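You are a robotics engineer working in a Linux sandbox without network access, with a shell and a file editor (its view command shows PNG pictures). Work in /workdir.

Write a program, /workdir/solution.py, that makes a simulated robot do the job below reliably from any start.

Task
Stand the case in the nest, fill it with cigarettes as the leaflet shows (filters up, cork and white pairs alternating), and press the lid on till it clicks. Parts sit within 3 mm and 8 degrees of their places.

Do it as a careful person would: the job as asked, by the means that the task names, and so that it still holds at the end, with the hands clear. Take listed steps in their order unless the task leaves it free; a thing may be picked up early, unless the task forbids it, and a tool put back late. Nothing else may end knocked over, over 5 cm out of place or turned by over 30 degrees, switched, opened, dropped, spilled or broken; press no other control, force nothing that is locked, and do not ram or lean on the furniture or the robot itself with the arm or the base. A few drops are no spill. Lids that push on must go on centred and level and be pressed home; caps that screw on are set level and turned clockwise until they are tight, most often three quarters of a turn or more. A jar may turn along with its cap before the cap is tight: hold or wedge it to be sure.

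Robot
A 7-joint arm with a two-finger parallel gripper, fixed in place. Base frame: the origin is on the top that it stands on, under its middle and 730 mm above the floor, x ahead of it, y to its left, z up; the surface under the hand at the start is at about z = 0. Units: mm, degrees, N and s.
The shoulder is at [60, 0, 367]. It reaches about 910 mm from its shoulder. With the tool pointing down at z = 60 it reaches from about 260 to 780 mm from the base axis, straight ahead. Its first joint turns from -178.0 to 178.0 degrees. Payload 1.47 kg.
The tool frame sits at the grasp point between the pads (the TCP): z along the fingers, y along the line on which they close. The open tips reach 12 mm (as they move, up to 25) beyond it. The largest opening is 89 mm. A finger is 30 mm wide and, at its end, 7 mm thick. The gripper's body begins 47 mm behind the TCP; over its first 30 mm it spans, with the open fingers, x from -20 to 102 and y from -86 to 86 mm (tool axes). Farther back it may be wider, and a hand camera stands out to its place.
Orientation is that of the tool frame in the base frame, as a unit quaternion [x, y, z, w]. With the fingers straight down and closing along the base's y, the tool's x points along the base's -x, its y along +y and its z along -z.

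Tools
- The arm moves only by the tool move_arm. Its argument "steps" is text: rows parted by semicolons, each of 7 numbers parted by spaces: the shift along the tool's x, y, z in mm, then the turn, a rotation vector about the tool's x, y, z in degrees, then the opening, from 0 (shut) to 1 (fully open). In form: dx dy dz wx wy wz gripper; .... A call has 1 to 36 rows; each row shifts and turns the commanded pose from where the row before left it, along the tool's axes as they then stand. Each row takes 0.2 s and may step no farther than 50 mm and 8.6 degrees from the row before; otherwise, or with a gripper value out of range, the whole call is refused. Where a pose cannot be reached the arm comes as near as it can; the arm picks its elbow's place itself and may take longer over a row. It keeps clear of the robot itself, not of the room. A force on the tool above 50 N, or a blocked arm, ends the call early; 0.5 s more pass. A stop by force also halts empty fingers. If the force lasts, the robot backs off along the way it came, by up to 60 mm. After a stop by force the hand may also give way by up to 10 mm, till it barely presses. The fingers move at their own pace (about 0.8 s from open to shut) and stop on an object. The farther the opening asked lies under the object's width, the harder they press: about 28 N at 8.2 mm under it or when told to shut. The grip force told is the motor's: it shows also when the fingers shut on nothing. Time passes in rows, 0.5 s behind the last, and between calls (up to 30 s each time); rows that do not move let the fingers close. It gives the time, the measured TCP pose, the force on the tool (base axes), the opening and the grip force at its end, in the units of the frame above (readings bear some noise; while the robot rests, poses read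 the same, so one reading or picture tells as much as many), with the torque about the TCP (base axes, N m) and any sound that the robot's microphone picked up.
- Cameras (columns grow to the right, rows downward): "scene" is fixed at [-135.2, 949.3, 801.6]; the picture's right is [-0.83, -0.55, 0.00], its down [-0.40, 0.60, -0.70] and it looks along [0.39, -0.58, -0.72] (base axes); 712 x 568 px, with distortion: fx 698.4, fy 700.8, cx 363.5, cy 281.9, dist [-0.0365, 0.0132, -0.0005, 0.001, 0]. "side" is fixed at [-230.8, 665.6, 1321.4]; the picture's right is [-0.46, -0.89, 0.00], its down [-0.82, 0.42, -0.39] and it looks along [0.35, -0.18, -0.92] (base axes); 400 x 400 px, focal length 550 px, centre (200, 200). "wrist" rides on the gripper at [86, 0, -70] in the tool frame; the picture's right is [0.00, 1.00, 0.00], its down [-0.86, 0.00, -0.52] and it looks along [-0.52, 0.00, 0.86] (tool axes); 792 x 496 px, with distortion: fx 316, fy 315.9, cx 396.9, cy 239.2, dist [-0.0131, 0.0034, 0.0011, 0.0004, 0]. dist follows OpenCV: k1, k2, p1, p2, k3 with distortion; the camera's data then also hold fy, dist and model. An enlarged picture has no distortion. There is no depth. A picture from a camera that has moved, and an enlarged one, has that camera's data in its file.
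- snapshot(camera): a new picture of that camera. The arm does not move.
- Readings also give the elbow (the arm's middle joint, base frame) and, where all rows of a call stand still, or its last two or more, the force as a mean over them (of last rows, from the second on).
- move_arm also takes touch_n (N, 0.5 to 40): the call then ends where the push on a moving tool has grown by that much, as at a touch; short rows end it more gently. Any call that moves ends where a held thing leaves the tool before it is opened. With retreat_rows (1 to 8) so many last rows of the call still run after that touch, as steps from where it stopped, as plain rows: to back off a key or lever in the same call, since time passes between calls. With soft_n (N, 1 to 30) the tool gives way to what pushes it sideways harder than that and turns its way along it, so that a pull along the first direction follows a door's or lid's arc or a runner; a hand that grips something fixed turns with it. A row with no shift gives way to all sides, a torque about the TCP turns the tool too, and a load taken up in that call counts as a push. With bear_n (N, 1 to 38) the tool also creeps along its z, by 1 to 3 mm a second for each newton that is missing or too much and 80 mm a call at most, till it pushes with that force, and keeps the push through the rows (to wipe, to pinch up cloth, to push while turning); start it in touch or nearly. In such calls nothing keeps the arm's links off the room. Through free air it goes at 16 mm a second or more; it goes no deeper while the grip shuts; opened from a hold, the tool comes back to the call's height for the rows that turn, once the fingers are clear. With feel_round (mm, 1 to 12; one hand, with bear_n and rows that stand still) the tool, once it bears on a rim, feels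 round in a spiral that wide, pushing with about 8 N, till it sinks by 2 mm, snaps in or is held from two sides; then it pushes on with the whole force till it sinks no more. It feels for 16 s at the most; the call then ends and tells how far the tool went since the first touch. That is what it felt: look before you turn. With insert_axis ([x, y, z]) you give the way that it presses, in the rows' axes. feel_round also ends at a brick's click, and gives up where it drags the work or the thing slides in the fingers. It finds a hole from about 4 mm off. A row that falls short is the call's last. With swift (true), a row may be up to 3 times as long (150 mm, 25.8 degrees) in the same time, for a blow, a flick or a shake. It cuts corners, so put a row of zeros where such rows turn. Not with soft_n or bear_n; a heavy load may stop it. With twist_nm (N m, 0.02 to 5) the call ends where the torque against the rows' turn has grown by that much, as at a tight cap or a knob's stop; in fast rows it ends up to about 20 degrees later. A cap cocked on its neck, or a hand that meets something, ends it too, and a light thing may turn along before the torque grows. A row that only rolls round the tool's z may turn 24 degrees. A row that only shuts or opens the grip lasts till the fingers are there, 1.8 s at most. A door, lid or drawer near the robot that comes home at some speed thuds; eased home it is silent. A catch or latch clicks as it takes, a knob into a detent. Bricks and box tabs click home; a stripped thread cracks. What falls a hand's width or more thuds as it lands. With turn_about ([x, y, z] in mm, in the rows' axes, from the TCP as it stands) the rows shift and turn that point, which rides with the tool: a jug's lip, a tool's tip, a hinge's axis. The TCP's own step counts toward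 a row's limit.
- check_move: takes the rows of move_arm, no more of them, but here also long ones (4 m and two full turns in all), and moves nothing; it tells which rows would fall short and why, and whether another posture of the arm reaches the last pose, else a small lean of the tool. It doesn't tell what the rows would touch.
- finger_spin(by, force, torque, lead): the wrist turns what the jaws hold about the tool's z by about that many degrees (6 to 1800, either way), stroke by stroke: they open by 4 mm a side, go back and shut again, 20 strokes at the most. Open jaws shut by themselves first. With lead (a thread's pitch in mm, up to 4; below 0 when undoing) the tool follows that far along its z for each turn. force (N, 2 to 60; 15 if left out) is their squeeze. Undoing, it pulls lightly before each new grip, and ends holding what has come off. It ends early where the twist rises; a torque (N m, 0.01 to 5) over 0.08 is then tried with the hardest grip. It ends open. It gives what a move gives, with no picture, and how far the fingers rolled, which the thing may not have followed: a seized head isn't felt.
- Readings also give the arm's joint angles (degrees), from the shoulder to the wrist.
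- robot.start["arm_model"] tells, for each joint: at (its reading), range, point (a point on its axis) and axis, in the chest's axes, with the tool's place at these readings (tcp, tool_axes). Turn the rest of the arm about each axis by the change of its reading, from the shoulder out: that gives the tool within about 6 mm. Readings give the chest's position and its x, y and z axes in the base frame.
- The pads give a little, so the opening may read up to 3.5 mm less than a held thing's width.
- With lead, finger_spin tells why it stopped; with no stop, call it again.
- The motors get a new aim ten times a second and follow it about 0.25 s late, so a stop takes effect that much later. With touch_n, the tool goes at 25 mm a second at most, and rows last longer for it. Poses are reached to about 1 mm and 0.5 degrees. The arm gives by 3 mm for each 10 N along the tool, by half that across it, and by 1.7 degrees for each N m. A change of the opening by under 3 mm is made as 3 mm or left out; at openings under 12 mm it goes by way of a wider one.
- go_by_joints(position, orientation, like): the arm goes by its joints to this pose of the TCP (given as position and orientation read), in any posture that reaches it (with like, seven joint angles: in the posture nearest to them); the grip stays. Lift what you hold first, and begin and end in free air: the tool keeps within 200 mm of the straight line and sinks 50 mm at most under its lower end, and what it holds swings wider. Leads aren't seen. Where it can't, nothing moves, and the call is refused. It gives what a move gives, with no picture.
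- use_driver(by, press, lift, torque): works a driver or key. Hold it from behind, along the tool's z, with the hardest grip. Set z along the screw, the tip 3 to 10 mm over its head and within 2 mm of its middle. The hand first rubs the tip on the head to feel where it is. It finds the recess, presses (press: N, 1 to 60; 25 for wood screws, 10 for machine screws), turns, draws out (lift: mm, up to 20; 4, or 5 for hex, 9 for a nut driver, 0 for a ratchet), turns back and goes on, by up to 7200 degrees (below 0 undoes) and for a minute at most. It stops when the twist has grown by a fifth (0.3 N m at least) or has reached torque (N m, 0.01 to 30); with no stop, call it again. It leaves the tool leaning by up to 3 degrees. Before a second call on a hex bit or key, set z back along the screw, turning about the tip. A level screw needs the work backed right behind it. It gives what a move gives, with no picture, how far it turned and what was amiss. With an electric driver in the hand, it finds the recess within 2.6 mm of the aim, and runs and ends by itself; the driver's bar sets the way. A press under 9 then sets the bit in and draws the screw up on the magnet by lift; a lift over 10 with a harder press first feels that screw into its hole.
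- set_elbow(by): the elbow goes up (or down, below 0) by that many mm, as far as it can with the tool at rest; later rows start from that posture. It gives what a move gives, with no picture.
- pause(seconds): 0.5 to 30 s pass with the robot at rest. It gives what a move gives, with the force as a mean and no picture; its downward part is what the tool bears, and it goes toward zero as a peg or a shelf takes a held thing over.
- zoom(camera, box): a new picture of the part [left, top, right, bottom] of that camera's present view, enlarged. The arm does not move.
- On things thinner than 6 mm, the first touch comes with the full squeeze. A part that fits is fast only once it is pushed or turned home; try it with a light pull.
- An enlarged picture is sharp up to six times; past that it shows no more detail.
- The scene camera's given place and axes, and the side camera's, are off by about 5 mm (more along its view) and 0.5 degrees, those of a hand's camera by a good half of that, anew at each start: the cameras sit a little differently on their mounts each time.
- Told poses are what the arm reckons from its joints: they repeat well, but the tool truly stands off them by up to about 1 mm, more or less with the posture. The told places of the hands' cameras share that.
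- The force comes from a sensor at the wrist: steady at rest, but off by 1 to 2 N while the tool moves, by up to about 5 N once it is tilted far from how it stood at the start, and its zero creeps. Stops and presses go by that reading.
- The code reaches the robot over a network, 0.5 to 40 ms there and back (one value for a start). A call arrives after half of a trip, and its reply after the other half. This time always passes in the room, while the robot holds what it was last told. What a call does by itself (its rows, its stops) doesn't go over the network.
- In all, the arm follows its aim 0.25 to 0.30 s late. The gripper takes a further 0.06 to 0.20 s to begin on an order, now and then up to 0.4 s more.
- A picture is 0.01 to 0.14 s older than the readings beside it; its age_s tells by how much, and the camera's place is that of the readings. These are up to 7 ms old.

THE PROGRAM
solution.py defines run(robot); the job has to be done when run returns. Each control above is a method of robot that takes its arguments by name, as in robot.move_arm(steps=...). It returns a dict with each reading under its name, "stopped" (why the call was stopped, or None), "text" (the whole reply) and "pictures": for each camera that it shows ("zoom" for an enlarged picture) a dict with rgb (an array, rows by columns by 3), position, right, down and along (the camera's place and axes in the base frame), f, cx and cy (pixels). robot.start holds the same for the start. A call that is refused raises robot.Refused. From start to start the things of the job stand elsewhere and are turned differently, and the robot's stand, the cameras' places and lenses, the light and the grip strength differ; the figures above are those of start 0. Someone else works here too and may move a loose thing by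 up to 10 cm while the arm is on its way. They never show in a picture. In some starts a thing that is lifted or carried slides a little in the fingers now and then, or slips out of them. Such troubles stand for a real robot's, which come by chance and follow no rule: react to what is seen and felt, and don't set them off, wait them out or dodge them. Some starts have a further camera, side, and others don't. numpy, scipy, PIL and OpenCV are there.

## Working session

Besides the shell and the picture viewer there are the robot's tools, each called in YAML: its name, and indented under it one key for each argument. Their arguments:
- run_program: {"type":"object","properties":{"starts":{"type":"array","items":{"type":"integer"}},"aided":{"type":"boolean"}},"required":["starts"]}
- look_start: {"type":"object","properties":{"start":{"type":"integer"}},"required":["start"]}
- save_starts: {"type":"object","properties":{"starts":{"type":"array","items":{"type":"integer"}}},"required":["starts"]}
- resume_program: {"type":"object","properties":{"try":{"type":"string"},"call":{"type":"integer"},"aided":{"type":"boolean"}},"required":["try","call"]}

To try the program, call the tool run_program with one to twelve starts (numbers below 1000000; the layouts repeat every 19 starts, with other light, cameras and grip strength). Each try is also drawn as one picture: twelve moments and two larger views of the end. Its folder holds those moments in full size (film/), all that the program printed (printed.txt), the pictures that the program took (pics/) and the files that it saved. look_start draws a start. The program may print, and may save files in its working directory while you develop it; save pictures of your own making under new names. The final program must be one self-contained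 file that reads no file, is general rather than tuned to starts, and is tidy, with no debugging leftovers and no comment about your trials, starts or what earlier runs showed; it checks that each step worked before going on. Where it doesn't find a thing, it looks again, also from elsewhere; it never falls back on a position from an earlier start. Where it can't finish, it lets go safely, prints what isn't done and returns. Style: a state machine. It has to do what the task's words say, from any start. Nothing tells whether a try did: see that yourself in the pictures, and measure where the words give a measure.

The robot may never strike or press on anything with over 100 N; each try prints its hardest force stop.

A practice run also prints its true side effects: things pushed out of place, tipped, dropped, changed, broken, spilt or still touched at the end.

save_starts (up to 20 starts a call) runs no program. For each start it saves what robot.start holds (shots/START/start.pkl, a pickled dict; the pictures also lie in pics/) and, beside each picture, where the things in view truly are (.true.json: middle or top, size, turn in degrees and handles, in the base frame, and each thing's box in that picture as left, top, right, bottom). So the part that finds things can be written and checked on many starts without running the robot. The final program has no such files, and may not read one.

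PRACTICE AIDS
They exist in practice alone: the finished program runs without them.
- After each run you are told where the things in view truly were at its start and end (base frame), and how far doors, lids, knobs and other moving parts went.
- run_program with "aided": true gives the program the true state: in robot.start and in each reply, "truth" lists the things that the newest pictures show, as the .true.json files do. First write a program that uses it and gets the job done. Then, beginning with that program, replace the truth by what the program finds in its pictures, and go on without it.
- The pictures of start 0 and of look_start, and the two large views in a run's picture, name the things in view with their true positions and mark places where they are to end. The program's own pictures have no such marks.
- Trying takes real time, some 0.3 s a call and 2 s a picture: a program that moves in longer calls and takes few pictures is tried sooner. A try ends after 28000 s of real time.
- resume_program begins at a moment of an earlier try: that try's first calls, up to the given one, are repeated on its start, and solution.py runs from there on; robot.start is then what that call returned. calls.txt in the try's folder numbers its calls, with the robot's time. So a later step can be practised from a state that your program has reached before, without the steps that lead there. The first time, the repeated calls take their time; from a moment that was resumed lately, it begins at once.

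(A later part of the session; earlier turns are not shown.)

```bash
cd /workdir/dev; cat p4_vision.py
```

```text
# ---------------------------------------------------------------- seeing

# Doubts: how far a pose may be off, in shifts along x, y, z and in turns about them.
ON_THE_TABLE = (5, 5, 0.2, 0.1, 0.1, 3)
IN_THE_NEST = (1.5, 1.5, 0.2, 0, 0, 1)
IN_THE_RACK = (2, 2, 0.3, 0.3, 0.3, 0)
IN_A_CELL = (1, 1, 2, 0.7, 0.7, 0)
IN_THE_FINGERS = (2.5, 0.4, 3, 0.4, 5, 0.4)
JUST_SEEN = (1.5, 1.5, 0.8, 0.6, 0.6, 1)
FREE = (5, 5, 5, 8, 8, 8)
FIXED = (0,) * 6
WOBBLE = 0.5


def ramp(values, zero, one):
    return np.clip((values - zero) / (one - zero), 0, 1)


def log_colours(rgb):
    """Per pixel: redness, blueness and brightness, on a logarithmic scale."""
    red, green, blue = cv2.split(np.log(cv2.GaussianBlur(rgb.astype(np.float32), (0, 0), 0.8) + 2))
    return np.dstack([red - green, blue - green, green])


def table_colour(views):
    """The colour of the green table top as one camera shows it; all paints are judged against it."""
    colours = np.vstack([log_colours(view.rgb)[::4, ::4].reshape(-1, 3) for view in views])
    colours = colours[colours[:, 2] > 3.8]
    greenness = colours[:, 0] + colours[:, 1]
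    return np.median(colours[(greenness < np.percentile(greenness, 12) + 0.08) & (colours[:, 0] < -0.05)], axis=0)


class Camera:
    """What has been learnt about a camera: its colour cast, and how far it sits off its told place."""

    def __init__(self):
        self.table = np.array([-0.2, -0.13, 4.8])
        self.offset = np.eye(4)
        self.doubt = (4, 4, 7, 0.5, 0.5, 0.5)


class View:
    """One picture, free of distortion, with the blocks that stand in front of the things in it."""

    def __init__(self, picture, camera, blinds=()):
        self.camera, self.blinds = camera, list(blinds)
        axes = np.array([picture["right"], picture["down"], picture["along"]]).T
        self.told = pose(Rotation.from_matrix(axes).as_matrix(), picture["position"])
        self.focal, self.centre = picture["f"], np.array([picture["cx"], picture["cy"]])
        self.rgb = picture["rgb"]
        if picture.get("dist") is not None:
            def lens(fy):
                return np.array([[self.focal, 0, self.centre[0]], [0, fy, self.centre[1]], [0, 0, 1]])
            self.rgb = cv2.undistort(self.rgb, lens(picture["fy"]), np.array(picture["dist"], float), None, lens(self.focal))
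        self.size = np.array(self.rgb.shape[1::-1])
        self.paints = {}

    def smooth(self):
        return np.sqrt(cv2.GaussianBlur(self.rgb.astype(np.float32), (0, 0), 0.9))

    def known(self):
        """A mask of the pixels that tell something about the things."""
        known = ~self.cover(self.blinds)
        known[[0, -1]] = known[:, [0, -1]] = False
        return known

    @property
    def frame(self):
        return self.told @ self.camera.offset

    def project(self, points, frame=None):
        return self.pixels(carry(inverse(self.frame if frame is None else frame), points))

    def shows(self, points, margin=3, blinds=()):
        pixels = self.project(points)
        seen = ((pixels > margin) & (pixels < self.size - margin)).all(-1)
        for box in [*self.blinds, *blinds]:
            seen &= ~box.hides(self.frame[:3, 3], points)
        return seen

    def cover(self, boxes):
        """A mask of the pixels that the blocks take up."""
        mask = np.zeros(self.rgb.shape[:2], np.uint8)
        for box in boxes:
            skin = box.skin(box.half.max() / 3)
            skin = skin[carry(inverse(self.frame), skin)[:, 2] > 15]
            if len(skin):
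                cv2.fillConvexPoly(mask, cv2.convexHull(self.project(skin).round().astype(np.int32)), 1)
        return mask > 0

    def without(self, boxes):
        """The same view with more blocks blanked out."""
        view = copy.copy(self)
        view.blinds, view.known = self.blinds + boxes, self.known & ~self.cover(boxes)
        return view

    def scale(self, point):
        """How many pixels a mm takes up at the point."""
        return self.focal / np.linalg.norm(point - self.frame[:3, 3])

    def index_of(self, pixels):
        spots = np.clip(pixels + 0.5, 0, self.size - 1).astype(np.intp)
        return spots[..., 1] * self.size[0] + spots[..., 0]

    def edge_field(self, blur):
        """For each pixel, a vector as long as the edge there is clear, at twice the angle of its normal."""
        across, down = (cv2.Sobel(self.smooth, cv2.CV_32F, *order, scale=1 / 8) for order in ((1, 0), (0, 1)))
        field = np.dstack([(across ** 2 - down ** 2).sum(-1), 2 * (across * down).sum(-1)])
        field *= (self.known / (np.linalg.norm(field, axis=-1) + 0.03))[..., None]
        return cv2.GaussianBlur(field, (0, 0), blur).reshape(-1, 2)

    def look_up(self, paint, pixels):
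        if not self.paints:
            width = CIGARETTE_WIDTH * self.focal * max(0.3, -self.told[2, 2]) / self.told[2, 3]
            maps = paint_maps(log_colours(self.rgb) - self.camera.table - (0.2, 0.13, 0), width)
            self.paints.update({name: np.int8(np.round(80 * np.clip(value, -1.5, 1.5))) for name, value in maps.items()})
        index = self.index_of(pixels)
        return self.paints[paint].take(index) / np.float32(80), self.known.take(index)

    def sample(self, paint, pixels):
        """For each pixel, from -1 to 1: how much it speaks for that paint; 0 where nothing can be told."""
        evidence, known = self.look_up(paint, pixels)
        return evidence * known

    def pixels(self, points):
        """Where points that are given in the camera's own frame show."""
        return points[..., :2] / np.maximum(points[..., 2:], 1) * self.focal + self.centre


def paint_maps(colours, width):
    """The evidence for each paint, from colours in which white paper has no redness and no blueness.

    width is that of a cigarette on the table, in pixels."""
    red, blue, light = cv2.split(colours.astype(np.float32))
    neutral = ramp(np.hypot(red, blue - 0.02), 0.15, 0.09)
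    table = ramp(np.hypot(red + 0.2, (blue + 0.13) * 1.1), 0.16, 0.09)
    paper = neutral * ramp(light, 0.1, 0.35)
    grey = ramp(np.hypot(red + 0.01, blue - 0.05), 0.13, 0.08) * ramp(light, -1.4, -0.9) * ramp(light, 0.75, 0.5)
    warm = ramp(blue, -0.12, -0.2) * ramp(red, -0.06, 0.02)
    gold = warm * ramp(red + 0.42 * blue, 0.02, -0.02) * ramp(blue, -0.2, -0.28)
    cork = ramp(red, 0.27, 0.36) * ramp(blue, -0.35, -0.5) * (1 - gold)
    wood = warm * ramp(red, 0.08, 0.14) * (1 - gold) * (1 - cork)
    bluish = ramp(blue, 0.08, 0.17) * ramp(red, 0.0, -0.06)
    cloth = bluish * ramp(blue + 1.2 * red, 0.03, -0.03) * ramp(blue, 0.47, 0.38) * ramp(light, -0.75, -0.45)
    navy = bluish * (1 - cloth)
    sheen = ramp(blue, -0.16, -0.06) * (1 - table) * (1 - cloth)
    dark = ramp(light, -0.9, -1.4)
    stick = neutral * ramp(light, -0.35, -0.05)
    whiteness = light + np.minimum(np.minimum(red, blue), 0)
    ridge = cv2.morphologyEx(whiteness, cv2.MORPH_TOPHAT, np.ones((int(2.5 * width) | 1,) * 2))
    return {"whiteness": whiteness, "redness": 2 * np.maximum(red, 0.12), "blueness": 2 * blue,
            "streak": stick * ramp(ridge, 0.15, 0.4),
            "table": 2 * table - 1 + dark * (1 - table), "wood": 2 * wood - 1, "cloth": cloth,
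            "grey": 2 * grey - 1, "paper": 2 * stick - 1, "not paper": 1 - 2 * paper,
            "gold": 3 * gold - 1.5 + 0.7 * wood, "cork": 2 * cork - 1 + 0.6 * wood,
            "paper stick": stick, "cork stick": cork,
            "blue": np.maximum(2 * navy + 0.6 * cloth, np.maximum(1.3 * sheen, 0.9 * dark)) - 1,
            "navy or gold": 2 * np.maximum(navy, gold) - 1,
            "hollow": np.maximum(2 * navy, 1.3 * dark) - 1,
            "label": 2 * np.maximum(neutral, 0.45 * (1 - table)) - 1, "print": 2 * np.maximum(navy, 0.7 * sheen) - 1}


def paint_score(shape, frames, views):
    """For each pose: the area over which the views show the shape's paints, less that where they don't."""
    frames = np.asarray(frames, np.float32)
    total = np.zeros(len(frames))
    for view in views:
        seen = inverse(view.frame).astype(np.float32) @ frames
        axes, place = seen[:, :3, :3].transpose(0, 2, 1), seen[:, None, :3, 3]
        for paint, patches in shape.patches.items():
            patches = np.asarray(patches, np.float32)
            points = patches[:, :3] @ axes + place
            area = -np.einsum("npk,npk->np", patches[:, 3:] @ axes, points) / np.linalg.norm(points, axis=-1)
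            total += (np.maximum(area, 0) * view.sample(paint, view.pixels(points))).sum(1)
    return total / len(views)


def paint_match(shape, frame, views, others=()):
    """The share of the shape, as the views would show it, that has the right paint: from -1 to 1."""
    score = area = 0.0
    for view, (paint, patches) in itertools.product(views, shape.patches.items()):
        patches = np.array(patches)
        points = carry(frame, patches[:, :3])
        rays = view.frame[:3, 3] - points
        facing = (patches[:, 3:] @ frame[:3, :3].T * rays).sum(1) / np.linalg.norm(rays, axis=1)
        weights = np.maximum(facing, 0) * view.shows(points, blinds=others)
        score, area = score + weights @ view.sample(paint, view.project(points)), area + weights.sum()
    return score / max(area, 300.0)


STATIONS = np.r_[0, np.arange(2.5, CIGARETTE_LENGTH, 5), CIGARETTE_LENGTH].astype(np.float32)
STATION_WEIGHTS = np.r_[4, np.ones(len(STATIONS) - 2), 4]


def stick_evidence(shape, frames, view):
    """For each pose of a cigarette and each station along it: how well it stands out from what is beside it."""
    def stands_out(paint, inner, outer):
        (a, a_known), (b, b_known) = view.look_up(paint, view.pixels(inner)), view.look_up(paint, view.pixels(outer))
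        return np.clip((a - b) / 0.3, -0.5, 1) * a_known * b_known

    def flanks(paint, points):
        wide = [stands_out(paint, points, points + side * 9 * across) for side in (-1, 1)]
        snug = [stands_out(paint, points + side * 2.2 * across, points + side * 6 * across) for side in (-1, 1)]
        return (np.minimum(*wide) + np.minimum(*snug)) / 2

    seen = (inverse(view.frame) @ frames).astype(np.float32)
    axis = seen[:, None, :3, 2]
    points = seen[:, None, :3, 3] + STATIONS[:, None] * axis
    ray = points[:, 10:11] / np.linalg.norm(points[:, 10:11], axis=-1, keepdims=True)
    across = np.cross(axis, ray)
    across /= np.linalg.norm(across, axis=-1, keepdims=True) + 1e-6
    outward = np.cross(ray, across) * np.float32([[-1], [1]])
    ends = points[:, [0, -1]] + outward * np.abs((axis * ray).sum(-1, keepdims=True)) * CIGARETTE_WIDTH / 2
    tips = stands_out("whiteness", ends - 2.5 * outward, ends + 2.5 * outward)
    joint = np.searchsorted(STATIONS, CIGARETTE_LENGTH - FILTER_LENGTH)
    filter_paint = "redness" if shape.kind == "cork" else "whiteness"
    if shape.kind == "cork":
        tips[:, 1] = np.maximum(tips[:, 1], stands_out(filter_paint, ends - 1.2 * outward, ends + 2.5 * outward)[:, 1])
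    return np.c_[tips[:, 0], flanks("whiteness", points[:, 1:joint]), flanks(filter_paint, points[:, joint:-1]), tips[:, 1]]


def score(shape, frames, views):
    """For each pose: how much the views speak for it."""
    if isinstance(shape, Cigarette):
        return np.mean([stick_evidence(shape, frames, view) @ STATION_WEIGHTS for view in views], axis=0)
    return paint_score(shape, frames, views)


def match(shape, frame, views, others=()):
    """From -1 to 1: how well the part of the shape that the views would show agrees with them."""
    if not isinstance(shape, Cigarette):
        return paint_match(shape, frame, views, others)
    weights = [STATION_WEIGHTS * view.shows(carry(frame, STATIONS[:, None] * UP), blinds=others) for view in views]
    evidence = [stick_evidence(shape, frame[None], view)[0] for view in views]
    return np.sum(np.multiply(weights, evidence)) / max(np.sum(weights), 6)


def varied(frame, about, steps):
    """The poses that frame takes when about, which carries it, is nudged by each of the steps."""
    moves = np.tile(np.eye(4), (len(steps), 1, 1))
    moves[:, :3, :3], moves[:, :3, 3] = Rotation.from_rotvec(steps[:, 3:], degrees=True).as_matrix(), steps[:, :3]
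    return about @ moves @ (inverse(about) @ frame)


def polish(shape, frame, judge, spread, floors=None, about=None, rounds=9, count=90):
    """Improve a pose by trying others round it; judge scores a list of poses. Gives the pose and its score.

    spread is a doubt as for fit_edges. With floors (lowest, highest), the lowest corner is kept between them."""
    def tried(steps):
        frames = varied(frame, about, steps)
        if floors:
            lowest = (frames[:, 2, :3] @ shape.corners.T).min(1) + frames[:, 2, 3]
            frames[:, 2, 3] += np.clip(lowest, *floors) - lowest
        return frames

    about = pose(place=shape.centre(frame)) if about is None else about
    random = np.random.default_rng(0)
    middle, spread = np.zeros(6), np.array(spread, float)
    for _ in range(rounds):
        steps = middle + random.normal(size=(count, 6)) * spread * (np.arange(count) > 0)[:, None]
        best = steps[np.argsort(-judge(tried(steps)))[:count // 8]]
        middle, spread = best.mean(0), 0.55 * spread + 0.36 * np.sqrt(((best - middle) ** 2).mean(0))
    return tried(middle[None])[0], judge(tried(middle[None]))[0]


def judge_of(shape, views):
    return lambda frames: score(shape, frames, views)


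def likely_places(views, paint, height, size, area, count, blinds=()):
    """The spots on the table where most of a paint is seen at that height; area is (x, y, reach)."""
    ticks = np.arange(-area[2], area[2] + 1, 5.0)
    grid = np.stack(np.meshgrid(ticks + area[0], ticks + area[1], [height], indexing="ij"), -1)[:, :, 0]
    evidence = witnesses = 0
    for view in views:
        shown = view.shows(grid, blinds=blinds)
        evidence, witnesses = evidence + shown * np.maximum(view.sample(paint, view.project(grid)), -0.3), witnesses + shown
    window = (int(size / 5) | 1,) * 2
    seen = cv2.blur(np.maximum(evidence, 0) / (witnesses + 1), window)
    contrast = seen - 0.5 * cv2.blur(seen, (2 * window[0] + 1,) * 2)
    contrast[(np.hypot(grid[..., 0], grid[..., 1]) > 1000) | (ROBOT_STAND[0].distance(grid) < 0)] = 0
    places = []
    while len(places) < count and contrast.max() > 0.004:
        places.append(grid[np.unravel_index(contrast.argmax(), contrast.shape)][:2])
        contrast[np.linalg.norm(grid[..., :2] - places[-1], axis=-1) < 0.7 * size] = 0
    return places


def search(shape, views, places, stride, floors=(0, 0), rests=None, keep=4):
    """Poses of the shape near the places that fit the paints, best first, each with its score."""
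    loose = floors[1] > floors[0]
    shifts = stride * np.array(list(itertools.product((-1, 0, 1), (-1, 0, 1), (0,))))
    starts = []
    for place, rest in itertools.product(places, rests or shape.rests):
        turned = [shape.resting(rest, *place, yaw, np.mean(floors)) for yaw in range(0, 360, 15)]
        frames = [shifted(frame, shift) for frame in turned for shift in shifts]
        scores = paint_score(shape, frames, views).reshape(2, -1)
        starts += [(half.max(), frames[k * len(half) + half.argmax()]) for k, half in enumerate(scores)]
    spread = np.array([0.7 * stride, 0.7 * stride, 4 * loose, 5 * loose, 5 * loose, 8])
    starts.sort(key=lambda start: -start[0])
    found = [polish(shape, frame, judge_of(shape, views), spread, floors) for _, frame in starts[:2 * keep]]
    return sorted(found, key=lambda result: -result[1])[:keep]


def search_stick(shape, views, place, scatter):
    """The pose of a cigarette that passes near the place and fits the views best, with its score.

    A crowd of guesses, each a middle and a way from there to the filter's end, is bred by differential evolution."""
    def scored(sticks):
        sticks[:, 3:] *= half / np.linalg.norm(sticks[:, 3:], axis=1, keepdims=True)
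        sticks[:, 2] = np.maximum(sticks[:, 2], np.abs(sticks[:, 5]) + 2)
        frames = np.tile(np.eye(4), (len(sticks), 1, 1))
        frames[:, :3, 2], frames[:, :3, 3] = sticks[:, 3:] / half, sticks[:, :3] - sticks[:, 3:]
        return score(shape, frames, views)

    random, half, crowd = np.random.default_rng(0), CIGARETTE_LENGTH / 2, 120
    ways = Rotation.random(2500, random).apply(UP * half)
    ways[::2, 2] = 0
    sticks = np.c_[place + random.normal(0, scatter, ways.shape) + ways * random.uniform(-0.8, 0.8, (len(ways), 1)), ways]
    scores = scored(sticks)
    for _ in range(50):
        best = np.argsort(-scores)[:crowd]
        sticks, scores = sticks[best], scores[best]
        pull = sticks[random.integers(crowd // 5, size=crowd)] - sticks + random.permutation(sticks) - random.permutation(sticks)
        young = sticks + 0.6 * pull + random.normal(0, 0.4, sticks.shape)
        young[::8, 3:] *= -1
        rivals = scored(young)
        sticks[rivals > scores], scores = young[rivals > scores], np.maximum(scores, rivals)
    middle, way = np.split(sticks[scores.argmax()], 2)
    return pose(turn_onto(UP, way / half), middle - way), scores.max()


def visible_outline(shape, frame, view, others, rough, margin):
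    """The points of the outline that the view shows, with their pixels and their normals in the picture."""
    eye = view.frame[:3, 3]
    own, directions = shape.outline(carry(inverse(frame), eye), rough)
    points = carry(frame, own)
    seen = view.shows(points, margin, others)
    for box in shape.solids(frame):
        seen &= ~box.hides(eye, points, slack=0.8)
    pixels = view.project(points)
    along = view.project(points + directions @ frame[:3, :3].T) - pixels
    length = np.linalg.norm(along, axis=1, keepdims=True)
    seen &= length[:, 0] > 0.2 * view.scale(shape.centre(frame))
    return own[seen], pixels[seen], along[seen, ::-1] * (1, -1) / length[seen]


def edge_judge(shape, frame, views, others):
    """A judge of poses near frame: how much of their outline runs along edges in the views."""
    def judge(frames):
        total = np.zeros(len(frames))
        for view, own, facing, field in evidence:
            seen = (inverse(view.frame) @ frames).astype(np.float32)
            pixels = view.pixels(own @ seen[:, :3, :3].transpose(0, 2, 1) + seen[:, None, :3, 3])
            total += np.einsum("npk,pk->n", field[view.index_of(pixels)], facing)
        return total

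    evidence = []
    for view in views:
        own, _, normals = visible_outline(shape, frame, view, others, False, 0)
        facing = np.c_[normals[:, 0] ** 2 - normals[:, 1] ** 2, 2 * normals.prod(1)]
        evidence.append((view, np.float32(own), np.float32(facing), view.edge_field(0.6 * view.scale(shape.centre(frame)))))
    return judge


def match_edges(shape, frame, view, hunt, reach, others=()):
    """Pair the visible points of the shape's outline with edges in the picture.

    The outline as a whole may lie up to hunt mm off, and each point up to reach mm more. Gives the points,
    their normals in the picture, the edges' places along these, and how many points were tried."""
    scale = view.scale(shape.centre(frame))
    hunt, reach = hunt * scale, max(2.0, reach * scale)
    own, pixels, normals = visible_outline(shape, frame, view, others, hunt > 0, reach + 4)
    if not len(own):
        return own, pixels, np.zeros(0), 0
    ticks, strengths, offsets = edge_profiles(view, pixels, normals, hunt + reach)
    expected = np.zeros(len(own))
    if hunt:
        nearby = cv2.dilate(strengths, np.ones((1, 2 * int(reach) + 1)))
        nearby = cv2.GaussianBlur(nearby, (4 * int(reach) + 1, 1), reach)
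        shifts = np.array([shift for shift in itertools.product(np.linspace(-hunt, hunt, 21), repeat=2)
                           if np.hypot(*shift) <= hunt])
        columns = np.round((shifts @ normals.T - ticks[0]) * 2).astype(int)
        votes = nearby[np.arange(len(own)), columns].sum(1) * (1 - 0.15 * (shifts ** 2).sum(1) / hunt ** 2)
        expected = normals @ shifts[votes.argmax()]
    away = (ticks - expected[:, None]) / reach
    pull = strengths * np.exp(-away ** 2) * (np.abs(away) <= 1)
    found = pull.max(1) > 0
    places = (pixels * normals).sum(1) + offsets[np.arange(len(own)), pull.argmax(1)]
    return own[found], normals[found], places[found], len(own)


def edge_profiles(view, pixels, normals, span):
    """Along each normal, in steps of half a pixel: the strength of any edge there, and its exact place."""
    ticks = np.arange(-np.ceil(span) - 2, np.ceil(span) + 2.1, 0.5)
    profile = 0
    for side in (-1.5, 0, 1.5):
        spots = (pixels + normals[:, ::-1] * (side, -side))[:, None] + normals[:, None] * ticks[:, None]
        profile = profile + cv2.remap(view.smooth, spots.astype(np.float32), None, cv2.INTER_LINEAR,
                                      borderMode=cv2.BORDER_REPLICATE) / 3
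    slope, ticks = np.linalg.norm(profile[:, 3:] - profile[:, :-3], axis=-1), ticks[1:-4] + 0.75
    before, here, after = slope[:, :-2], slope[:, 1:-1], slope[:, 2:]
    peaks = (here > before) & (here >= after) & (here > 0.13)
    bend = np.minimum(before - 2 * here + after, -1e-6)
    return ticks, peaks * np.sqrt(np.minimum(here, 1.5)), ticks + 0.25 * (before - after) / bend


def edge_errors(frame, view, matches, offset):
    """In mm, how far each point of the outline lies from the edge that it was paired with."""
    own, normals, places, _ = matches
    points, eye = carry(frame, own), view.told @ offset
    depth = np.linalg.norm(points - eye[:3, 3], axis=1)
    return ((view.project(points, eye) * normals).sum(1) - places) * depth / view.focal


def least_squares(errors, doubt, tolerances, start):
    """The step that makes the errors small, outliers aside, and stays within about doubt of zero."""
    step, free = start.copy(), doubt > 0
    for tolerance in tolerances:
        now = errors(step)
        jacobian = np.array([(errors(step + 0.01 * unit) - now) / 0.01 for unit in np.eye(len(step))[free]]).T
        weights = 0.1 / (1 + (now / tolerance) ** 2) ** 2 / tolerances[-1] ** 2
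        normal = jacobian.T * weights @ jacobian + np.diag(doubt[free] ** -2)
        step[free] -= np.linalg.solve(normal, jacobian.T * weights @ now + step[free] / doubt[free] ** 2)
    return step


def fit_edges(shape, frame, views, doubt, hunt, others=(), about=None, camera=None, wobble=0):
    """Fit a pose that is up to hunt mm off to the edges in the views.

    doubt holds for shifts and turns of the frame about, by default upright at the shape's middle. With a camera,
    its offset is fitted too. Each view may be off by about wobble mm. Gives the pose and the share of the outline
    that lies on edges; that tends to a half where hardly any of the outline shows."""
    about = pose(place=shape.centre(frame)) if about is None else about
    prior, mount = inverse(about) @ frame, camera and camera.offset
    doubt = np.r_[doubt, camera.doubt if camera else FIXED, np.full(3 * len(views), wobble)].astype(float)
    moved = np.zeros(len(doubt))

    def frames(step):
        common = nudged(about, step[:6]) @ prior
        return [shifted(common, shift) for shift in step[12:].reshape(-1, 3)]

    def errors(step):
        offsets = [nudged(mount, step[6:12]) if view.camera is camera else view.camera.offset for view in views]
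        return np.concatenate([edge_errors(*seen) for seen in zip(frames(step), views, matches, offsets)])

    for share, reach in ((1, 0.8 + hunt / 4), (0.6, 0.8 + hunt / 6), (0.3, 0.8 + hunt / 12), (0, 0.8), (0, 0.55), (0, 0.45)):
        matches = [match_edges(shape, frame, view, hunt * share, reach, others) for frame, view in zip(frames(moved), views)]
        moved = least_squares(errors, doubt, reach * 0.45 + hunt * share * np.array([1, 0.2, 0]), moved)
        if camera:
            camera.offset = nudged(mount, moved[6:12])
    good, tried = (np.abs(errors(moved)) < 0.35).sum(), sum(count for *_, count in matches)
    return nudged(about, moved[:6]) @ prior, (good + max(0, 20 - tried) / 2) / max(20, tried)


def merit(shape, fit, views, others):
    """How good a fit is, which is a pose and its share of good edges: 3 at the most."""
    return 2 * fit[1] + match(shape, fit[0], views, others)


def refine(shape, frame, views, doubt, hunt, others, about=None, wobble=0):
    """Fit a pose to the edges: as it is, as the paints would have it, and from where edges beckon.

    Gives the best fit and its share of good edges, which is cut the more, the farther the fit lies beyond the doubt."""
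    def fit_from(start, reach):
        fitted, share = fit_edges(shape, start, views, doubt, reach, others, about, wobble=wobble)
        move = inverse(about) @ fitted @ inverse(frame) @ about
        surprise = np.r_[move[:3, 3], turn_vector(move[:3, :3])] / np.maximum(doubt, 1)
        return fitted, share - 0.06 * np.log1p(surprise @ surprise)

    about = pose(place=shape.centre(frame)) if about is None else about
    painted = polish(shape, frame, judge_of(shape, views), 2 * np.array(doubt), about=about, count=160)[0]
    fits = [fit_from(start, hunt) for start in (frame, painted)]
    fits += [fit_from(start, hunt / 4) for start in edge_starts(shape, frame, views, doubt, others, about)]
    return max(fits, key=lambda fit: merit(shape, fit, views, others))


def edge_starts(shape, frame, views, doubt, others, about, count=3):
    """A few poses round frame, unlike each other, whose outlines run along edges."""
    random, judge = np.random.default_rng(0), edge_judge(shape, frame, views, others)
    steps = random.normal(size=(3000, 6)) * doubt * random.uniform(0.8, 2.5, (3000, 1))
    for size in (0.25, 0.1):
        best = steps[np.argsort(-judge(varied(frame, about, steps)))[:40]]
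        steps = np.repeat(best, 25, axis=0) + random.normal(size=(1000, 6)) * doubt * size
    frames = varied(frame, about, steps)
    scores, corners, starts = judge(frames), shape.corners @ frames[:, :3, :3].transpose(0, 2, 1) + frames[:, None, :3, 3], []
    while len(starts) < count and scores.max() > -np.inf:
        starts.append(frames[scores.argmax()])
        scores[np.linalg.norm(corners - corners[scores.argmax()], axis=-1).max(1) < 3] = -np.inf
    return starts


def identify(shape, guess, views, others, seats=()):
    """The pose of a case, lid or nest near the guess that fits close views best, with its share of good edges."""
    doubt = FREE if isinstance(shape, Packet) else ON_THE_TABLE
    starts = [guess, *seats]
    for frame, _ in search(shape, views, [shape.centre(guess)[:2]], 7, shape.floors, keep=3):
        rest = max(shape.rests, key=lambda rest: abs(rest[2, :3] @ frame[2, :3]) + 0.1 * rest[2, 2] * frame[2, 2])
        flat = pose(turn_onto(frame[:3, :3] @ rest[2, :3] * np.sign(rest[2, :3] @ frame[2, :3]), UP) @ frame[:3, :3])
        flats = [shape.resting(flat, *shape.centre(frame)[:2], 0, floor) for floor in set(shape.floors)]
        starts += [frame] + [polish(shape, start, judge_of(shape, views), (3, 3, 0, 0, 0, 3), rounds=5)[0] for start in flats]
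    starts = [fit_edges(shape, start, views, doubt, 5, others, wobble=WOBBLE)[0] for start in starts]
    fits = [fit_edges(shape, start, views, doubt, 2, others, wobble=WOBBLE) for start in starts]
    return max(fits, key=lambda fit: merit(shape, fit, views, others))


def ring_strength(frame, views):
    """How clearly the views show the gold ring that a white cigarette has where its filter begins."""
    heights, total = np.arange(-10, 10, 0.2), 0.0
    for view in views:
        eye = carry(inverse(frame), view.frame[:3, 3])
        lines = [level(bearing(eye) + angle) * CIGARETTE_WIDTH / 2 for angle in (-30, -15, 0, 15, 30)]
        points = np.array(lines)[:, None] + UP * (CIGARETTE_LENGTH - FILTER_LENGTH + heights[:, None])
        blueness = view.sample("blueness", view.project(carry(frame, points))).mean(0)
        total += np.median(blueness) - blueness[np.abs(heights) < 4].min()
    return total


def identify_stick(shape, guess, views, others):
    """The pose of a cigarette near the guess that fits close views best, with its share of good edges."""
    frame, share = refine(shape, guess, views, (3, 3, 2, 2, 2, 2), 3, others, wobble=WOBBLE)
    if shape.kind == "white" and tilt(frame) > 30 and ring_strength(frame @ END_FOR_END, views) > ring_strength(frame, views):
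        frame = frame @ END_FOR_END
    for floor in (0, BOARD_TOP):
        middle = np.r_[shape.centre(frame)[:2], floor + CIGARETTE_WIDTH / 2]
        if abs(tilt(frame) - 90) < 3.5 and abs(shape.centre(frame)[2] - middle[2]) < 3.5:
            axes = turn([0, 0, bearing(frame[:3, 2])]) @ turn([0, 90, 0])
            frame = fit_edges(shape, pose(axes, middle - axes @ shape.middle), views, (2, 2, 0, 0, 0, 2), 2, others, wobble=WOBBLE)[0]
    return shape.squared(frame), share
```

```bash
cd /workdir/dev; cat p5_bench.py p6_planner.py
```

```text
# ---------------------------------------------------------------- the bench


class Thing:
    """A thing of the job, with its pose as last seen; sure is cleared when that pose is in doubt.

    It moves along with its base, which is the thing that it stands in, or the arm.
    snags counts the times that no way was found to take it."""

    def __init__(self, shape, frame, base=None):
        self.shape, self.sure, self.snags = shape, True, 0
        self.put(frame, base)

    def put(self, frame, base=None):
        self.base = base
        self.frame = frame

    @property
    def frame(self):
        return self.base.frame @ self.local if self.base else self.local

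    @frame.setter
    def frame(self, frame):
        self.local = inverse(self.base.frame) @ frame if self.base else frame

    @property
    def centre(self):
        return self.shape.centre(self.frame)

    @property
    def corners(self):
        return carry(self.frame, self.shape.corners)

    @property
    def rise(self):
        """How far it has to be lifted to come free."""
        rim = self.base.corners[:, 2].max() if isinstance(self.base, Thing) else 0
        return max(50, rim + 15 - self.corners[:, 2].min())

    def solids(self):
        return self.shape.solids(self.frame)

    def rides(self, other):
        return self.base is other or (isinstance(self.base, Thing) and self.base.rides(other))


class Ground:
    """A map of the table top: how far round each spot it is bare, and how high other things are heaped."""

    def __init__(self, views, known):
        ticks = np.arange(-950, 951, 10.0)
        self.grid = np.stack(np.meshgrid(ticks, ticks, [0.0], indexing="ij"), -1)[:, :, 0]
        witnesses = votes = 0
        for view in views:
            shown = view.shows(self.grid, blinds=[box.grown(6) for box in known])
            witnesses, votes = witnesses + shown, votes + shown * (view.sample("table", view.project(self.grid)) > 0)
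        self.bare = 10 * cv2.distanceTransform(np.uint8(votes > 0), cv2.DIST_L2, 3)
        heaped = cv2.morphologyEx(np.uint8((witnesses > 0) & (votes == 0)), cv2.MORPH_OPEN, np.ones((3, 3)))
        self.heap = np.minimum(20 * cv2.distanceTransform(heaped, cv2.DIST_L2, 3), 55)

    def depth(self, points):
        """How deep the points reach into a heap."""
        cells = np.clip(np.round((points[:, :2] + 950) / 10).astype(int), 0, len(self.heap) - 1)
        return max(0, (self.heap[cells[:, 0], cells[:, 1]] - points[:, 2]).max())


class Bench:
    """All that is known about the things round the robot, and which of them is in the fingers."""

    def __init__(self):
        self.things, self.cigarettes, self.stands = [], [], []
        self.leaflet = self.nest = self.case = self.lid = self.ground = self.held = None

    def add(self, shape, frame, base=None):
        self.things.append(Thing(shape, frame, base))
        return self.things[-1]

    def pack(self, thing):
        """The thing with all that moves along with it."""
        return [other for other in self.things if thing and (other is thing or other.rides(thing))]

    def bulk(self, thing):
        """The blocks of the thing's pack, in its own frame."""
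        return [box.at(inverse(thing.frame)) for other in self.pack(thing) for box in other.solids()]

    def obstacles(self, *ignored):
        standing = [thing for thing in self.things if thing.sure or not isinstance(thing.shape, Cigarette)]
        ignored = [*ignored, *self.pack(self.held)]
        return ROBOT_STAND + [box for thing in standing if thing not in ignored for box in thing.solids()]

    def screens(self):
        """The blocks that are tall enough to hide a thing altogether."""
        return ROBOT_STAND + [box.grown(12) for box in self.leaflet.solids()]

    def rivals(self, thing):
        """The other things that are known for sure and that might be taken for this one."""
        return [other for other in self.things
                if other is not thing and other.sure and other.shape.telltale == thing.shape.telltale and other is not self.leaflet]

    def suggestions(self, thing, views, area):
        """Rough poses for a thing that is sought, leaving out what is known to be something else."""
        masks = [box.grown(3) for other in self.rivals(thing) for box in other.solids()]
        if not isinstance(thing.shape, Cigarette):
            return suggest(thing.shape, [view.without(masks) for view in views], area, self.screens())
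        views = [view.without(masks + self.leaflet.solids()[:1]) for view in views]
        found = [fit for fit in stick_candidates(thing.shape, views, area, self.screens()) if self.admits(thing, fit[0])]
        return distinct(thing.shape, found, views, 0.3)

    def seats(self, thing):
        """The free places that the thing can sit in, each as the thing that has it and as a pose."""
        seats = {CASE: [(self.nest, CASE_SEAT)], LID: [(self.case, LID_SEAT)]}.get(thing.shape, [])
        if isinstance(thing.shape, Cigarette):
            seats = [(self.case, cell_seat(*cell)) for cell in CELLS]
            seats += [(stand, slot) for stand in self.stands for slot in stand.shape.slots]
        seats = [(base, base.frame @ seat) for base, seat in seats]
        return [(base, seat) for base, seat in seats
                if all(gap(seat, other.frame)[0] > 6 for other in self.rivals(thing))]

    def seats_near(self, thing):
        return [seat for _, seat in self.seats(thing) if np.linalg.norm(seat[:2, 3] - thing.centre[:2]) < 70]

    def settle(self, thing, frame):
        """Note where a thing has been seen, and with that what it sits in."""
        thing.put(frame)
        thing.sure = True
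        for base, seat in self.seats(thing):
            if enters(frame, seat):
                thing.put(frame, base)
        if thing is self.case and self.sits(thing):
            thing.frame = levelled(frame, CASE_HEIGHT)

    def admits(self, thing, frame):
        """Whether a cigarette can be in that pose: it may stand in a hole, but it cannot lie inside anything else."""
        holders = [base for base, seat in self.seats(thing)
                   if any(enters(frame @ end, seat) for end in (np.eye(4), END_FOR_END))]
        solids = [box for other in self.things if other.sure and other is not thing and other not in holders
                  and not any(holder.rides(other) for holder in holders) for box in other.solids()]
        axis = carry(frame, STATIONS[:, None] * UP)
        return all(box.distance(axis).min() > -7 and box.distance(axis).mean() > 3 for box in solids)

    def sits(self, thing, within=5, slant=5):
        """Whether the case or the lid is in its seat, less than within above it and leaning by less than slant."""
        errors = [seat_error(thing.frame, seat) for base, seat in self.seats(thing) if base is thing.base]
        return any(above < within and leaning < slant for _, above, leaning in errors)

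    def filling(self):
        """The cigarettes that are down in a cell of their kind, by cell."""
        inside = [thing for thing in self.cigarettes if thing.sure and thing.base is self.case]
        return {cell: thing for thing, (cell, kind) in itertools.product(inside, CELLS.items())
                if thing.shape.kind == kind and np.all(seat_error(thing.local, cell_seat(*cell))[:2] < np.array([5, 3.5]))}

    def free_spots(self, shoulder, thing, count=3):
        """Bare places within easy reach where the thing can be set down."""
        grid = self.ground.grid.reshape(-1, 3)
        radius = np.linalg.norm(grid[:, :2] - shoulder[:2], axis=1)
        grid, radius, bare = (values[(radius > 330) & (radius < 640)] for values in (grid, radius, self.ground.bare.ravel()))
        room = np.min([box.distance(grid) for box in self.obstacles(thing)] + [bare + 10], axis=0)
        worth = np.minimum(room, 120) - 0.2 * np.abs(radius - 480) - 0.03 * np.linalg.norm(grid - self.nest.centre, axis=1)
        worth[room < thing.shape.radius + 12] = -np.inf
        spots = []
        while len(spots) < count and worth.max() > -np.inf:
            spots.append(grid[worth.argmax()])
            worth[np.linalg.norm(grid - spots[-1], axis=1) < 80] = -np.inf
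        return spots


def seat_error(frame, seat):
    """How far a pose is from a seat: sideways, upwards, and in the angle of its upright axis."""
    frame = inverse(seat) @ frame
    return np.hypot(*frame[:2, 3]), frame[2, 3], tilt(frame)


def enters(frame, seat):
    """Whether a thing in that pose is in the seat, be it only part of the way."""
    aside, above, leaning = seat_error(frame, seat)
    return aside < 5 and -5 < above < 28 and leaning < 12


def around(place, by):
    return [place + by * np.array(corner) for corner in itertools.product((-1, 1), repeat=2)]


def find_stands(views, area):
    """The poses of the two stands, by kind; empty where they are not both seen."""
    places = likely_places(views, "wood", 15, 150, area, 4)
    found = [[search(shape, views, around(place, 20), 14, keep=2)[0] for place in places] for shape in STANDS.values()]
    pairs = [pair for pair in itertools.product(*found) if gap(pair[0][0], pair[1][0])[0] > 150]
    best = max(pairs, key=lambda pair: pair[0][1] + pair[1][1], default=())
    stands = {kind: frame for kind, (frame, _) in zip(STANDS, best) if paint_match(STANDS[kind], frame, views) > 0.42}
    return stands if len(stands) == len(STANDS) else {}


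def identify_stand(shape, guess, slots, views):
    """The pose of a stand near the guess, made exact by the cigarettes that it has in these slots."""
    def judge(frames):
        return sum(score(CIGARETTES[shape.kind], frames @ slot, views) for slot in slots)

    frame = shape.nearest_twin(search(shape, views, [guess[:2, 3]], 10, keep=2)[0][0], guess)
    return polish(shape, frame, judge, (5, 5, 0, 0, 0, 2), count=200)[0] if slots else frame


def find_leaflet(views, area):
    places = [near for place in likely_places(views, "paper", 100, 250, area, 2) for near in around(place, 45)]
    found = [frame for frame, _ in search(LEAFLET, views, places, 28, keep=3) if paint_match(LEAFLET, frame, views) > 0.45]
    return found[0] if found else None


def distinct(shape, found, views, least):
    """Of scored poses, the best one at each place, if it matches the views that well; the best come first."""
    kept = []
    for frame, _ in sorted(found, key=lambda result: -result[1]):
        apart = all(np.linalg.norm(shape.centre(frame) - shape.centre(other)) > 25 for other in kept)
        if apart and match(shape, frame, views) > least:
            kept.append(frame)
    return kept


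def suggest(shape, views, area, blinds):
    """Rough poses of a loose thing, one for each place where the views may show it."""
    paint, height, size = shape.telltale
    places = likely_places(views, paint, height, size, area, 8, blinds)
    found = [search(shape, views, around(place, 20) if size > 120 else [place], 11, shape.floors, keep=1)[0] for place in places]
    return distinct(shape, found, views, 0.15)


def stick_candidates(shape, views, area, blinds):
    """Scored poses of a cigarette that may lie or lean anywhere, on the table or on another thing."""
    return [search_stick(shape, views, np.r_[place, height], 5)
            for height, count in ((4, 8), (15, 4), (30, 3), (50, 2), (90, 2), (118, 1))
            for place in likely_places(views, "streak", height, 22, area, count, blinds)]


# ---------------------------------------------------------------- planning

APPROACH, HOVER, TALLEST, HIGH = 55.0, 70.0, 112.0, 400.0
FREE_AZIMUTHS = (-120, 100)


def clearance(balls, boxes, enough=25.0, floor=0.0):
    """The least distance from the balls to the blocks and the table, counted up to enough."""
    bottoms = balls[:, 2] - balls[:, 3]
    least = min(enough, bottoms.min() - floor)
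    low, high = (balls[:, :3] - balls[:, 3:]).min(0) - enough, (balls[:, :3] + balls[:, 3:]).max(0) + enough
    for box in boxes:
        if (box.bounds[0] < high).all() and (box.bounds[1] > low).all():
            near = balls[bottoms < box.bounds[1][2] + enough]
            least = min(least, (box.distance(near[:, :3]) - near[:, 3]).min())
    return least


@functools.cache
def sweep_balls(opening, width=None):
    """The room that the hand needs to come in open, and then to shut on that width."""
    hand = hand_balls(opening)
    shut = [skin_balls(finger_boxes(width), 7, 0)] if width else []
    return np.vstack([hand, hand - (0, 0, APPROACH / 2, 0), *shut])


class Planner:
    """Chooses grasps and ways that the arm can reach and that touch nothing."""

    def __init__(self, arm, bench):
        self.arm, self.bench, self.kinematics = arm, bench, arm.kinematics
        self.random = np.random.default_rng(0)
        self.whim = 0.0

    def load(self, thing, grip):
        return carry_balls(grip, skin_balls(self.bench.bulk(thing), 7, 0))

    def posture_at(self, tool, boxes):
        """The plain posture for a pose; None if there is none, or if the arm is not clear in it."""
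        joints = self.kinematics.plain_posture(tool)
        return None if joints is None or clearance(self.kinematics.links(joints), boxes) < 12 else joints

    def posture_along(self, poses, joints, boxes):
        """The joint angles at the end of the poses; None if the arm cannot follow them or is not clear."""
        least = min(12, clearance(self.kinematics.links(joints), boxes) - 3)
        for frame in poses:
            joints = self.kinematics.solve(frame, joints)
            if joints is None or clearance(self.kinematics.links(joints), boxes) < least:
                return None
        return joints

    def way(self, start, joints, goal, balls, boxes, spare=1.0):
        """Poses from start to goal, up, round and down; or None."""
        def room(poses, floor=0.0):
            return min(clearance(carry_balls(frame, balls), boxes, floor=floor) for frame in poses)

        def climbs(frame, height):
            """Up to two free ways up from the pose: plumb, slanting inwards or outwards, or back along the fingers."""
            if height <= frame[2, 3]:
                return [[frame]]
            out, least = level(bearing(frame[:3, 3] - self.kinematics.shoulder)), min(8, room([frame]) - 0.5)
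            slants = (UP, UP - 0.6 * out, UP + 0.6 * out, frame[:3, 2] / min(frame[2, 2], -0.6))
            lines = ([frame] + line(frame, shifted(frame, (height - frame[2, 3]) * slant)) for slant in slants)
            free = (poses for poses in lines
                    if room(poses[-1:], TALLEST) >= 18 and room(poses) >= least and self.posture_at(poses[-1], boxes) is not None)
            return list(itertools.islice(free, 2))

        if room([goal]) < spare:
            return None
        for height in (0, 190, 240, 290, 350, 420):
            ups = climbs(start, height)
            for up, down in itertools.product(ups, climbs(goal, height) if ups else ()):
                across = self.kinematics.swing(up[-1], down[-1])
                poses = up[1:] + across + down[-2::-1]
                if room(up[-1:] + across, TALLEST * (len(across) > 2)) >= 18 and self.posture_along(poses, joints, boxes) is not None:
                    return poses
        return None

    def route(self, goal, spare=1.0, opening=None):
        """A way from where the tool is to the goal, for the hand and what it holds; or None."""
        bench, arm = self.bench, self.arm
        balls = hand_balls(arm.opening if opening is None else opening)
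        if bench.held:
            balls = np.vstack([balls, self.load(bench.held, bench.held.local)])
        return self.way(arm.aim, arm.joints, goal, balls, bench.obstacles(), spare)

    def strain(self, tools):
        """For many tool poses at once: how awkward each is for the arm; infinite if out of the question."""
        lean = np.degrees(np.arccos(np.clip(-tools[..., 2, 2], -1, 1)))
        wrist = tools[..., :3, 3] - 300 * tools[..., :3, 2] - self.kinematics.shoulder
        stretch = np.linalg.norm(wrist, axis=-1)
        roll = np.abs(wrap(np.degrees(np.arctan2(wrist[..., 1], wrist[..., 0])
                                      - np.arctan2(tools[..., 0, 1], -tools[..., 1, 1]))))
        cost = lean / 10 + np.maximum(stretch - 660, 0) / 10 + np.maximum(300 - stretch, 0) / 15
        cost += roll / 150 + np.maximum(roll - 130, 0) / 8
        return np.where((lean < 68) & (stretch > 170) & (stretch < 750) & (roll < 170), cost, np.inf)

    def stance(self, tool, grasp, rise, boxes):
        """What it costs to stand at a grasp, back off from it and rise, with the joint angles; or None."""
        sweep = carry_balls(tool, sweep_balls(grasp.opening, grasp.width))
        room = clearance(sweep, boxes, enough=10)
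        joints = self.posture_at(tool, boxes) if room > 0.6 else None
        if joints is None or any(self.posture_along(line(tool, end), joints, boxes) is None
                                 for end in (backed(tool, APPROACH), raised(tool, rise))):
            return None
        return 10 - room + self.bench.ground.depth(sweep) / 3, joints

    def choose(self, thing, goals, sight=None, skew=False):
        """The best grasp that serves both where the thing is and at one of the goals, with that goal; or None.

        sight is a point that the hand's camera should see on the way down. skew allows grasps that tip the thing."""
        grasps = [grasp for grasp in thing.shape.grasps if skew or not grasp.skew]
        bulk, boxes = self.bench.bulk(thing), self.bench.obstacles(*self.bench.pack(thing))
        picks, holds = thing.frame @ [grasp.tool for grasp in grasps], np.array([grasp.held for grasp in grasps])
        costs = self.strain(picks) - [grasp.worth for grasp in grasps] + self.whim * self.random.random(len(grasps))
        usable = np.flatnonzero(costs < np.inf)
        costs = costs[usable] + self.strain(np.array(goals)[:, None] @ holds[usable])

        @functools.cache
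        def picking(k):
            own = clearance(carry_balls(grasps[k].tool, sweep_balls(grasps[k].opening)), bulk, floor=-np.inf)
            return self.stance(picks[k], grasps[k], thing.rise, boxes) if own > 2.5 else None

        @functools.cache
        def reachable(k):
            return bool(self.route(backed(picks[k], APPROACH), opening=grasps[k].opening))

        best, lowest, trials, hopeless = None, np.inf, 0, set()
        for g, n in zip(*np.unravel_index(np.argsort(costs, axis=None), costs.shape)):
            k = usable[n]
            if costs[g, n] >= lowest or trials > (100 if best else 1500):
                break
            kind = (g, holds[k, :3, :3].tobytes())
            if kind in hopeless or not picking(k) or costs[g, n] + picking(k)[0] >= lowest:
                continue
            trials += 1
            tool = goals[g] @ holds[k]
            placing = self.stance(tool, grasps[k], HOVER, boxes)
            if placing:
                eye = carry(raised(tool, HOVER / 2), CAMERA_MOUNT[:3, 3])
                blind = sight is not None and any(box.hides(eye, sight[None])[0] for box in boxes)
                cost = costs[g, n] + picking(k)[0] + placing[0] + 4 * blind
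                if cost >= lowest:
                    continue
                balls = np.vstack([hand_balls(grasps[k].width), self.load(thing, inverse(holds[k]))])
                if reachable(k) and self.way(raised(picks[k], thing.rise), picking(k)[1], raised(tool, HOVER), balls, boxes):
                    best, lowest = (grasps[k], goals[g]), cost
                else:
                    hopeless.add(kind)
                    trials += 30
        return best

    def placing(self, goals, grasp):
        """The best of the goals that the held thing can be brought to; or None."""
        tools = np.array(goals) @ inverse(self.bench.held.local)
        costs = self.strain(tools)
        for k in np.argsort(costs)[:np.isfinite(costs).sum()]:
            if self.stance(tools[k], grasp, HOVER, self.bench.obstacles()) and self.route(raised(tools[k], HOVER)):
                return goals[k]
        return None

    def waystations(self, thing):
        """Lists of poses where the thing can be set down to be taken anew, the more useful list first."""
        shape, shoulder = thing.shape, self.kinematics.shoulder
        spots = self.bench.free_spots(shoulder, thing)
        if isinstance(shape, Cigarette):
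            twins = shape.twins[::2]
            standing = [seat @ twin for base, seat in self.bench.seats(thing) for twin in twins if base in self.bench.stands]
        else:
            twins = shape.twins
            standing = [shape.resting(np.eye(4), *spot[:2], yaw) for spot in spots for yaw in range(0, 360, 30)]
        lying = [shape.resting(pose(turn([90, 0, 0])) @ twin, *spot[:2], bearing(spot - shoulder) + yaw, 0.7)
                 for spot in spots for twin in twins for yaw in (60, 90, 120, 240, 270, 300)]
        filled = len(self.bench.pack(thing)) > 1
        return [goals for goals in (standing, [] if filled else lying) if goals]

    def stroke(self, thing):
        """Two tool poses between which the shut fingers push a cigarette lengthwise till an end lies open; or None."""
        boxes, options = self.bench.obstacles(thing), []
        for tail in carry(thing.frame, [UP * 0, UP * CIGARETTE_LENGTH]):
            heading = bearing(thing.centre - tail)
            ahead, left = level(heading), level(heading + 90)
            track = tail + ahead * np.arange(CIGARETTE_LENGTH + 10, 260, 5)[:, None]
            room = np.min([box.distance(track) for box in boxes], axis=0)
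            steps = next((k for k in range(4, len(track)) if room[:k].min() > 0 and room[k - 4:k].min() > 15), None)
            if steps is None:
                continue
            radius = np.linalg.norm((track[steps] - self.kinematics.shoulder)[:2])
            cost = steps / 4 + abs(radius - 480) / 50 + self.bench.ground.depth(track[:steps])
            leans = (0, -15, 15, -30, 30, -45, 45)
            for swivel, drag, roll, aside in itertools.product(range(0, 360, 90), leans, leans, (0, -0.6, 0.6, -0.9, 0.9)):
                axes = turn(left * drag) @ turn(ahead * roll) @ hand_axes(heading + swivel)
                length, width, height = np.abs(np.array([ahead, left, UP]) @ axes[:, :2]) @ (15, 7)
                tips = tail - (length + 5) * ahead + aside * width * left + (height - 1.5) * UP
                start = pose(axes, tips - axes[:, 2] * finger_reach(0))
                if block(30, 14, 0, finger_reach(0)).at(start).distance(tail - ahead * np.arange(40)[:, None]).min() < 1:
                    end = shifted(start, ahead * (20 + 5 * steps))
                    options.append((cost + self.strain(start) + 2 * abs(aside) - min(drag, 0) / 5, start, end))
        for cost, start, end in sorted(options, key=lambda option: option[0]):
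            poses = [backed(start, APPROACH / 2), start, *line(start, end, 15)]
            if cost < np.inf and all(clearance(carry_balls(tool, hand_balls(0)), boxes) > 2 for tool in poses):
                joints = self.posture_at(start, boxes)
                if joints is not None and self.posture_along(poses, joints, boxes) is not None and self.route(poses[0], opening=0):
                    return start, end
        return None

    def viewpoints(self, target, distance, turns, pitch=0):
        """For each turn away from straight out: tool poses from which the hand's camera sees the target."""
        azimuth = bearing(target - self.kinematics.shoulder)
        aside = CAMERA_MOUNT[0, 3] - 0.34 * (distance - CAMERA_MOUNT[2, 3])
        for angle in turns:
            leaning = [turn(level(azimuth - 90) * lean) @ hand_axes(azimuth + angle, pitch) for lean in (0, 15, 30, 45, -20)]
            tools = [pose(axes, target - axes @ (aside, 0, distance)) for axes in leaning]
            yield [tool for tool in tools if not any(box.hides(carry(tool, CAMERA_MOUNT[:3, 3]), target[None])[0]
                                                     for box in self.bench.screens())]

    def straighten(self):
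        """The elbow drifts aside as the tool moves. Set it right by the joints, if the hand is empty and has the room."""
        arm, kinematics, boxes = self.arm, self.kinematics, self.bench.obstacles()
        if self.bench.held:
            return
        balls = hand_balls(arm.opening)
        least = min(20, clearance(carry_balls(arm.aim, balls), boxes) - 1)
        for goal in (raised(arm.aim, rise) for rise in (0, 70, 150)):
            like = self.posture_at(goal, boxes)
            if like is None:
                continue
            if abs(like[2] - arm.joints[2]) < 35:
                return
            tools = [kinematics.forward(joints)[0] for joints in np.linspace(arm.joints, like, 10)[1:]]
            if all(tool[2, 3] > arm.aim[2, 3] - 25 and clearance(carry_balls(tool, balls), boxes) > least for tool in tools):
                arm.untwist(goal, like)
                return

    def go(self, goals, spare=1.0):
        """Move the tool by a free way to the first goal that has one, and that much room to spare; False if none has."""
        self.straighten()
        route = next(filter(None, (self.route(goal, spare) for goal in goals)), None)
        if route and not self.arm.follow(route):
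            raise Setback("the arm was stopped on its way")
        return bool(route)

    def go_home(self, azimuth=None):
        """Rise above everything and take up the plain posture."""
        arm, shoulder = self.arm, self.kinematics.shoulder
        out = arm.tool[:3, 3] - shoulder
        azimuth = np.clip(bearing(out) if azimuth is None else azimuth, *FREE_AZIMUTHS)
        homes = [pose(hand_axes(azimuth, 28), np.r_[shoulder[:2], HIGH] + level(azimuth) * radius) for radius in (400, 470, 540)]
        if not self.go(homes):
            arm.slide(UP * max(0, HIGH - arm.tool[2, 3]) - level(bearing(out)) * max(0, np.hypot(*out[:2]) - 600), 40)
            arm.untwist(homes[0], self.kinematics.plain_posture(homes[0]))
```

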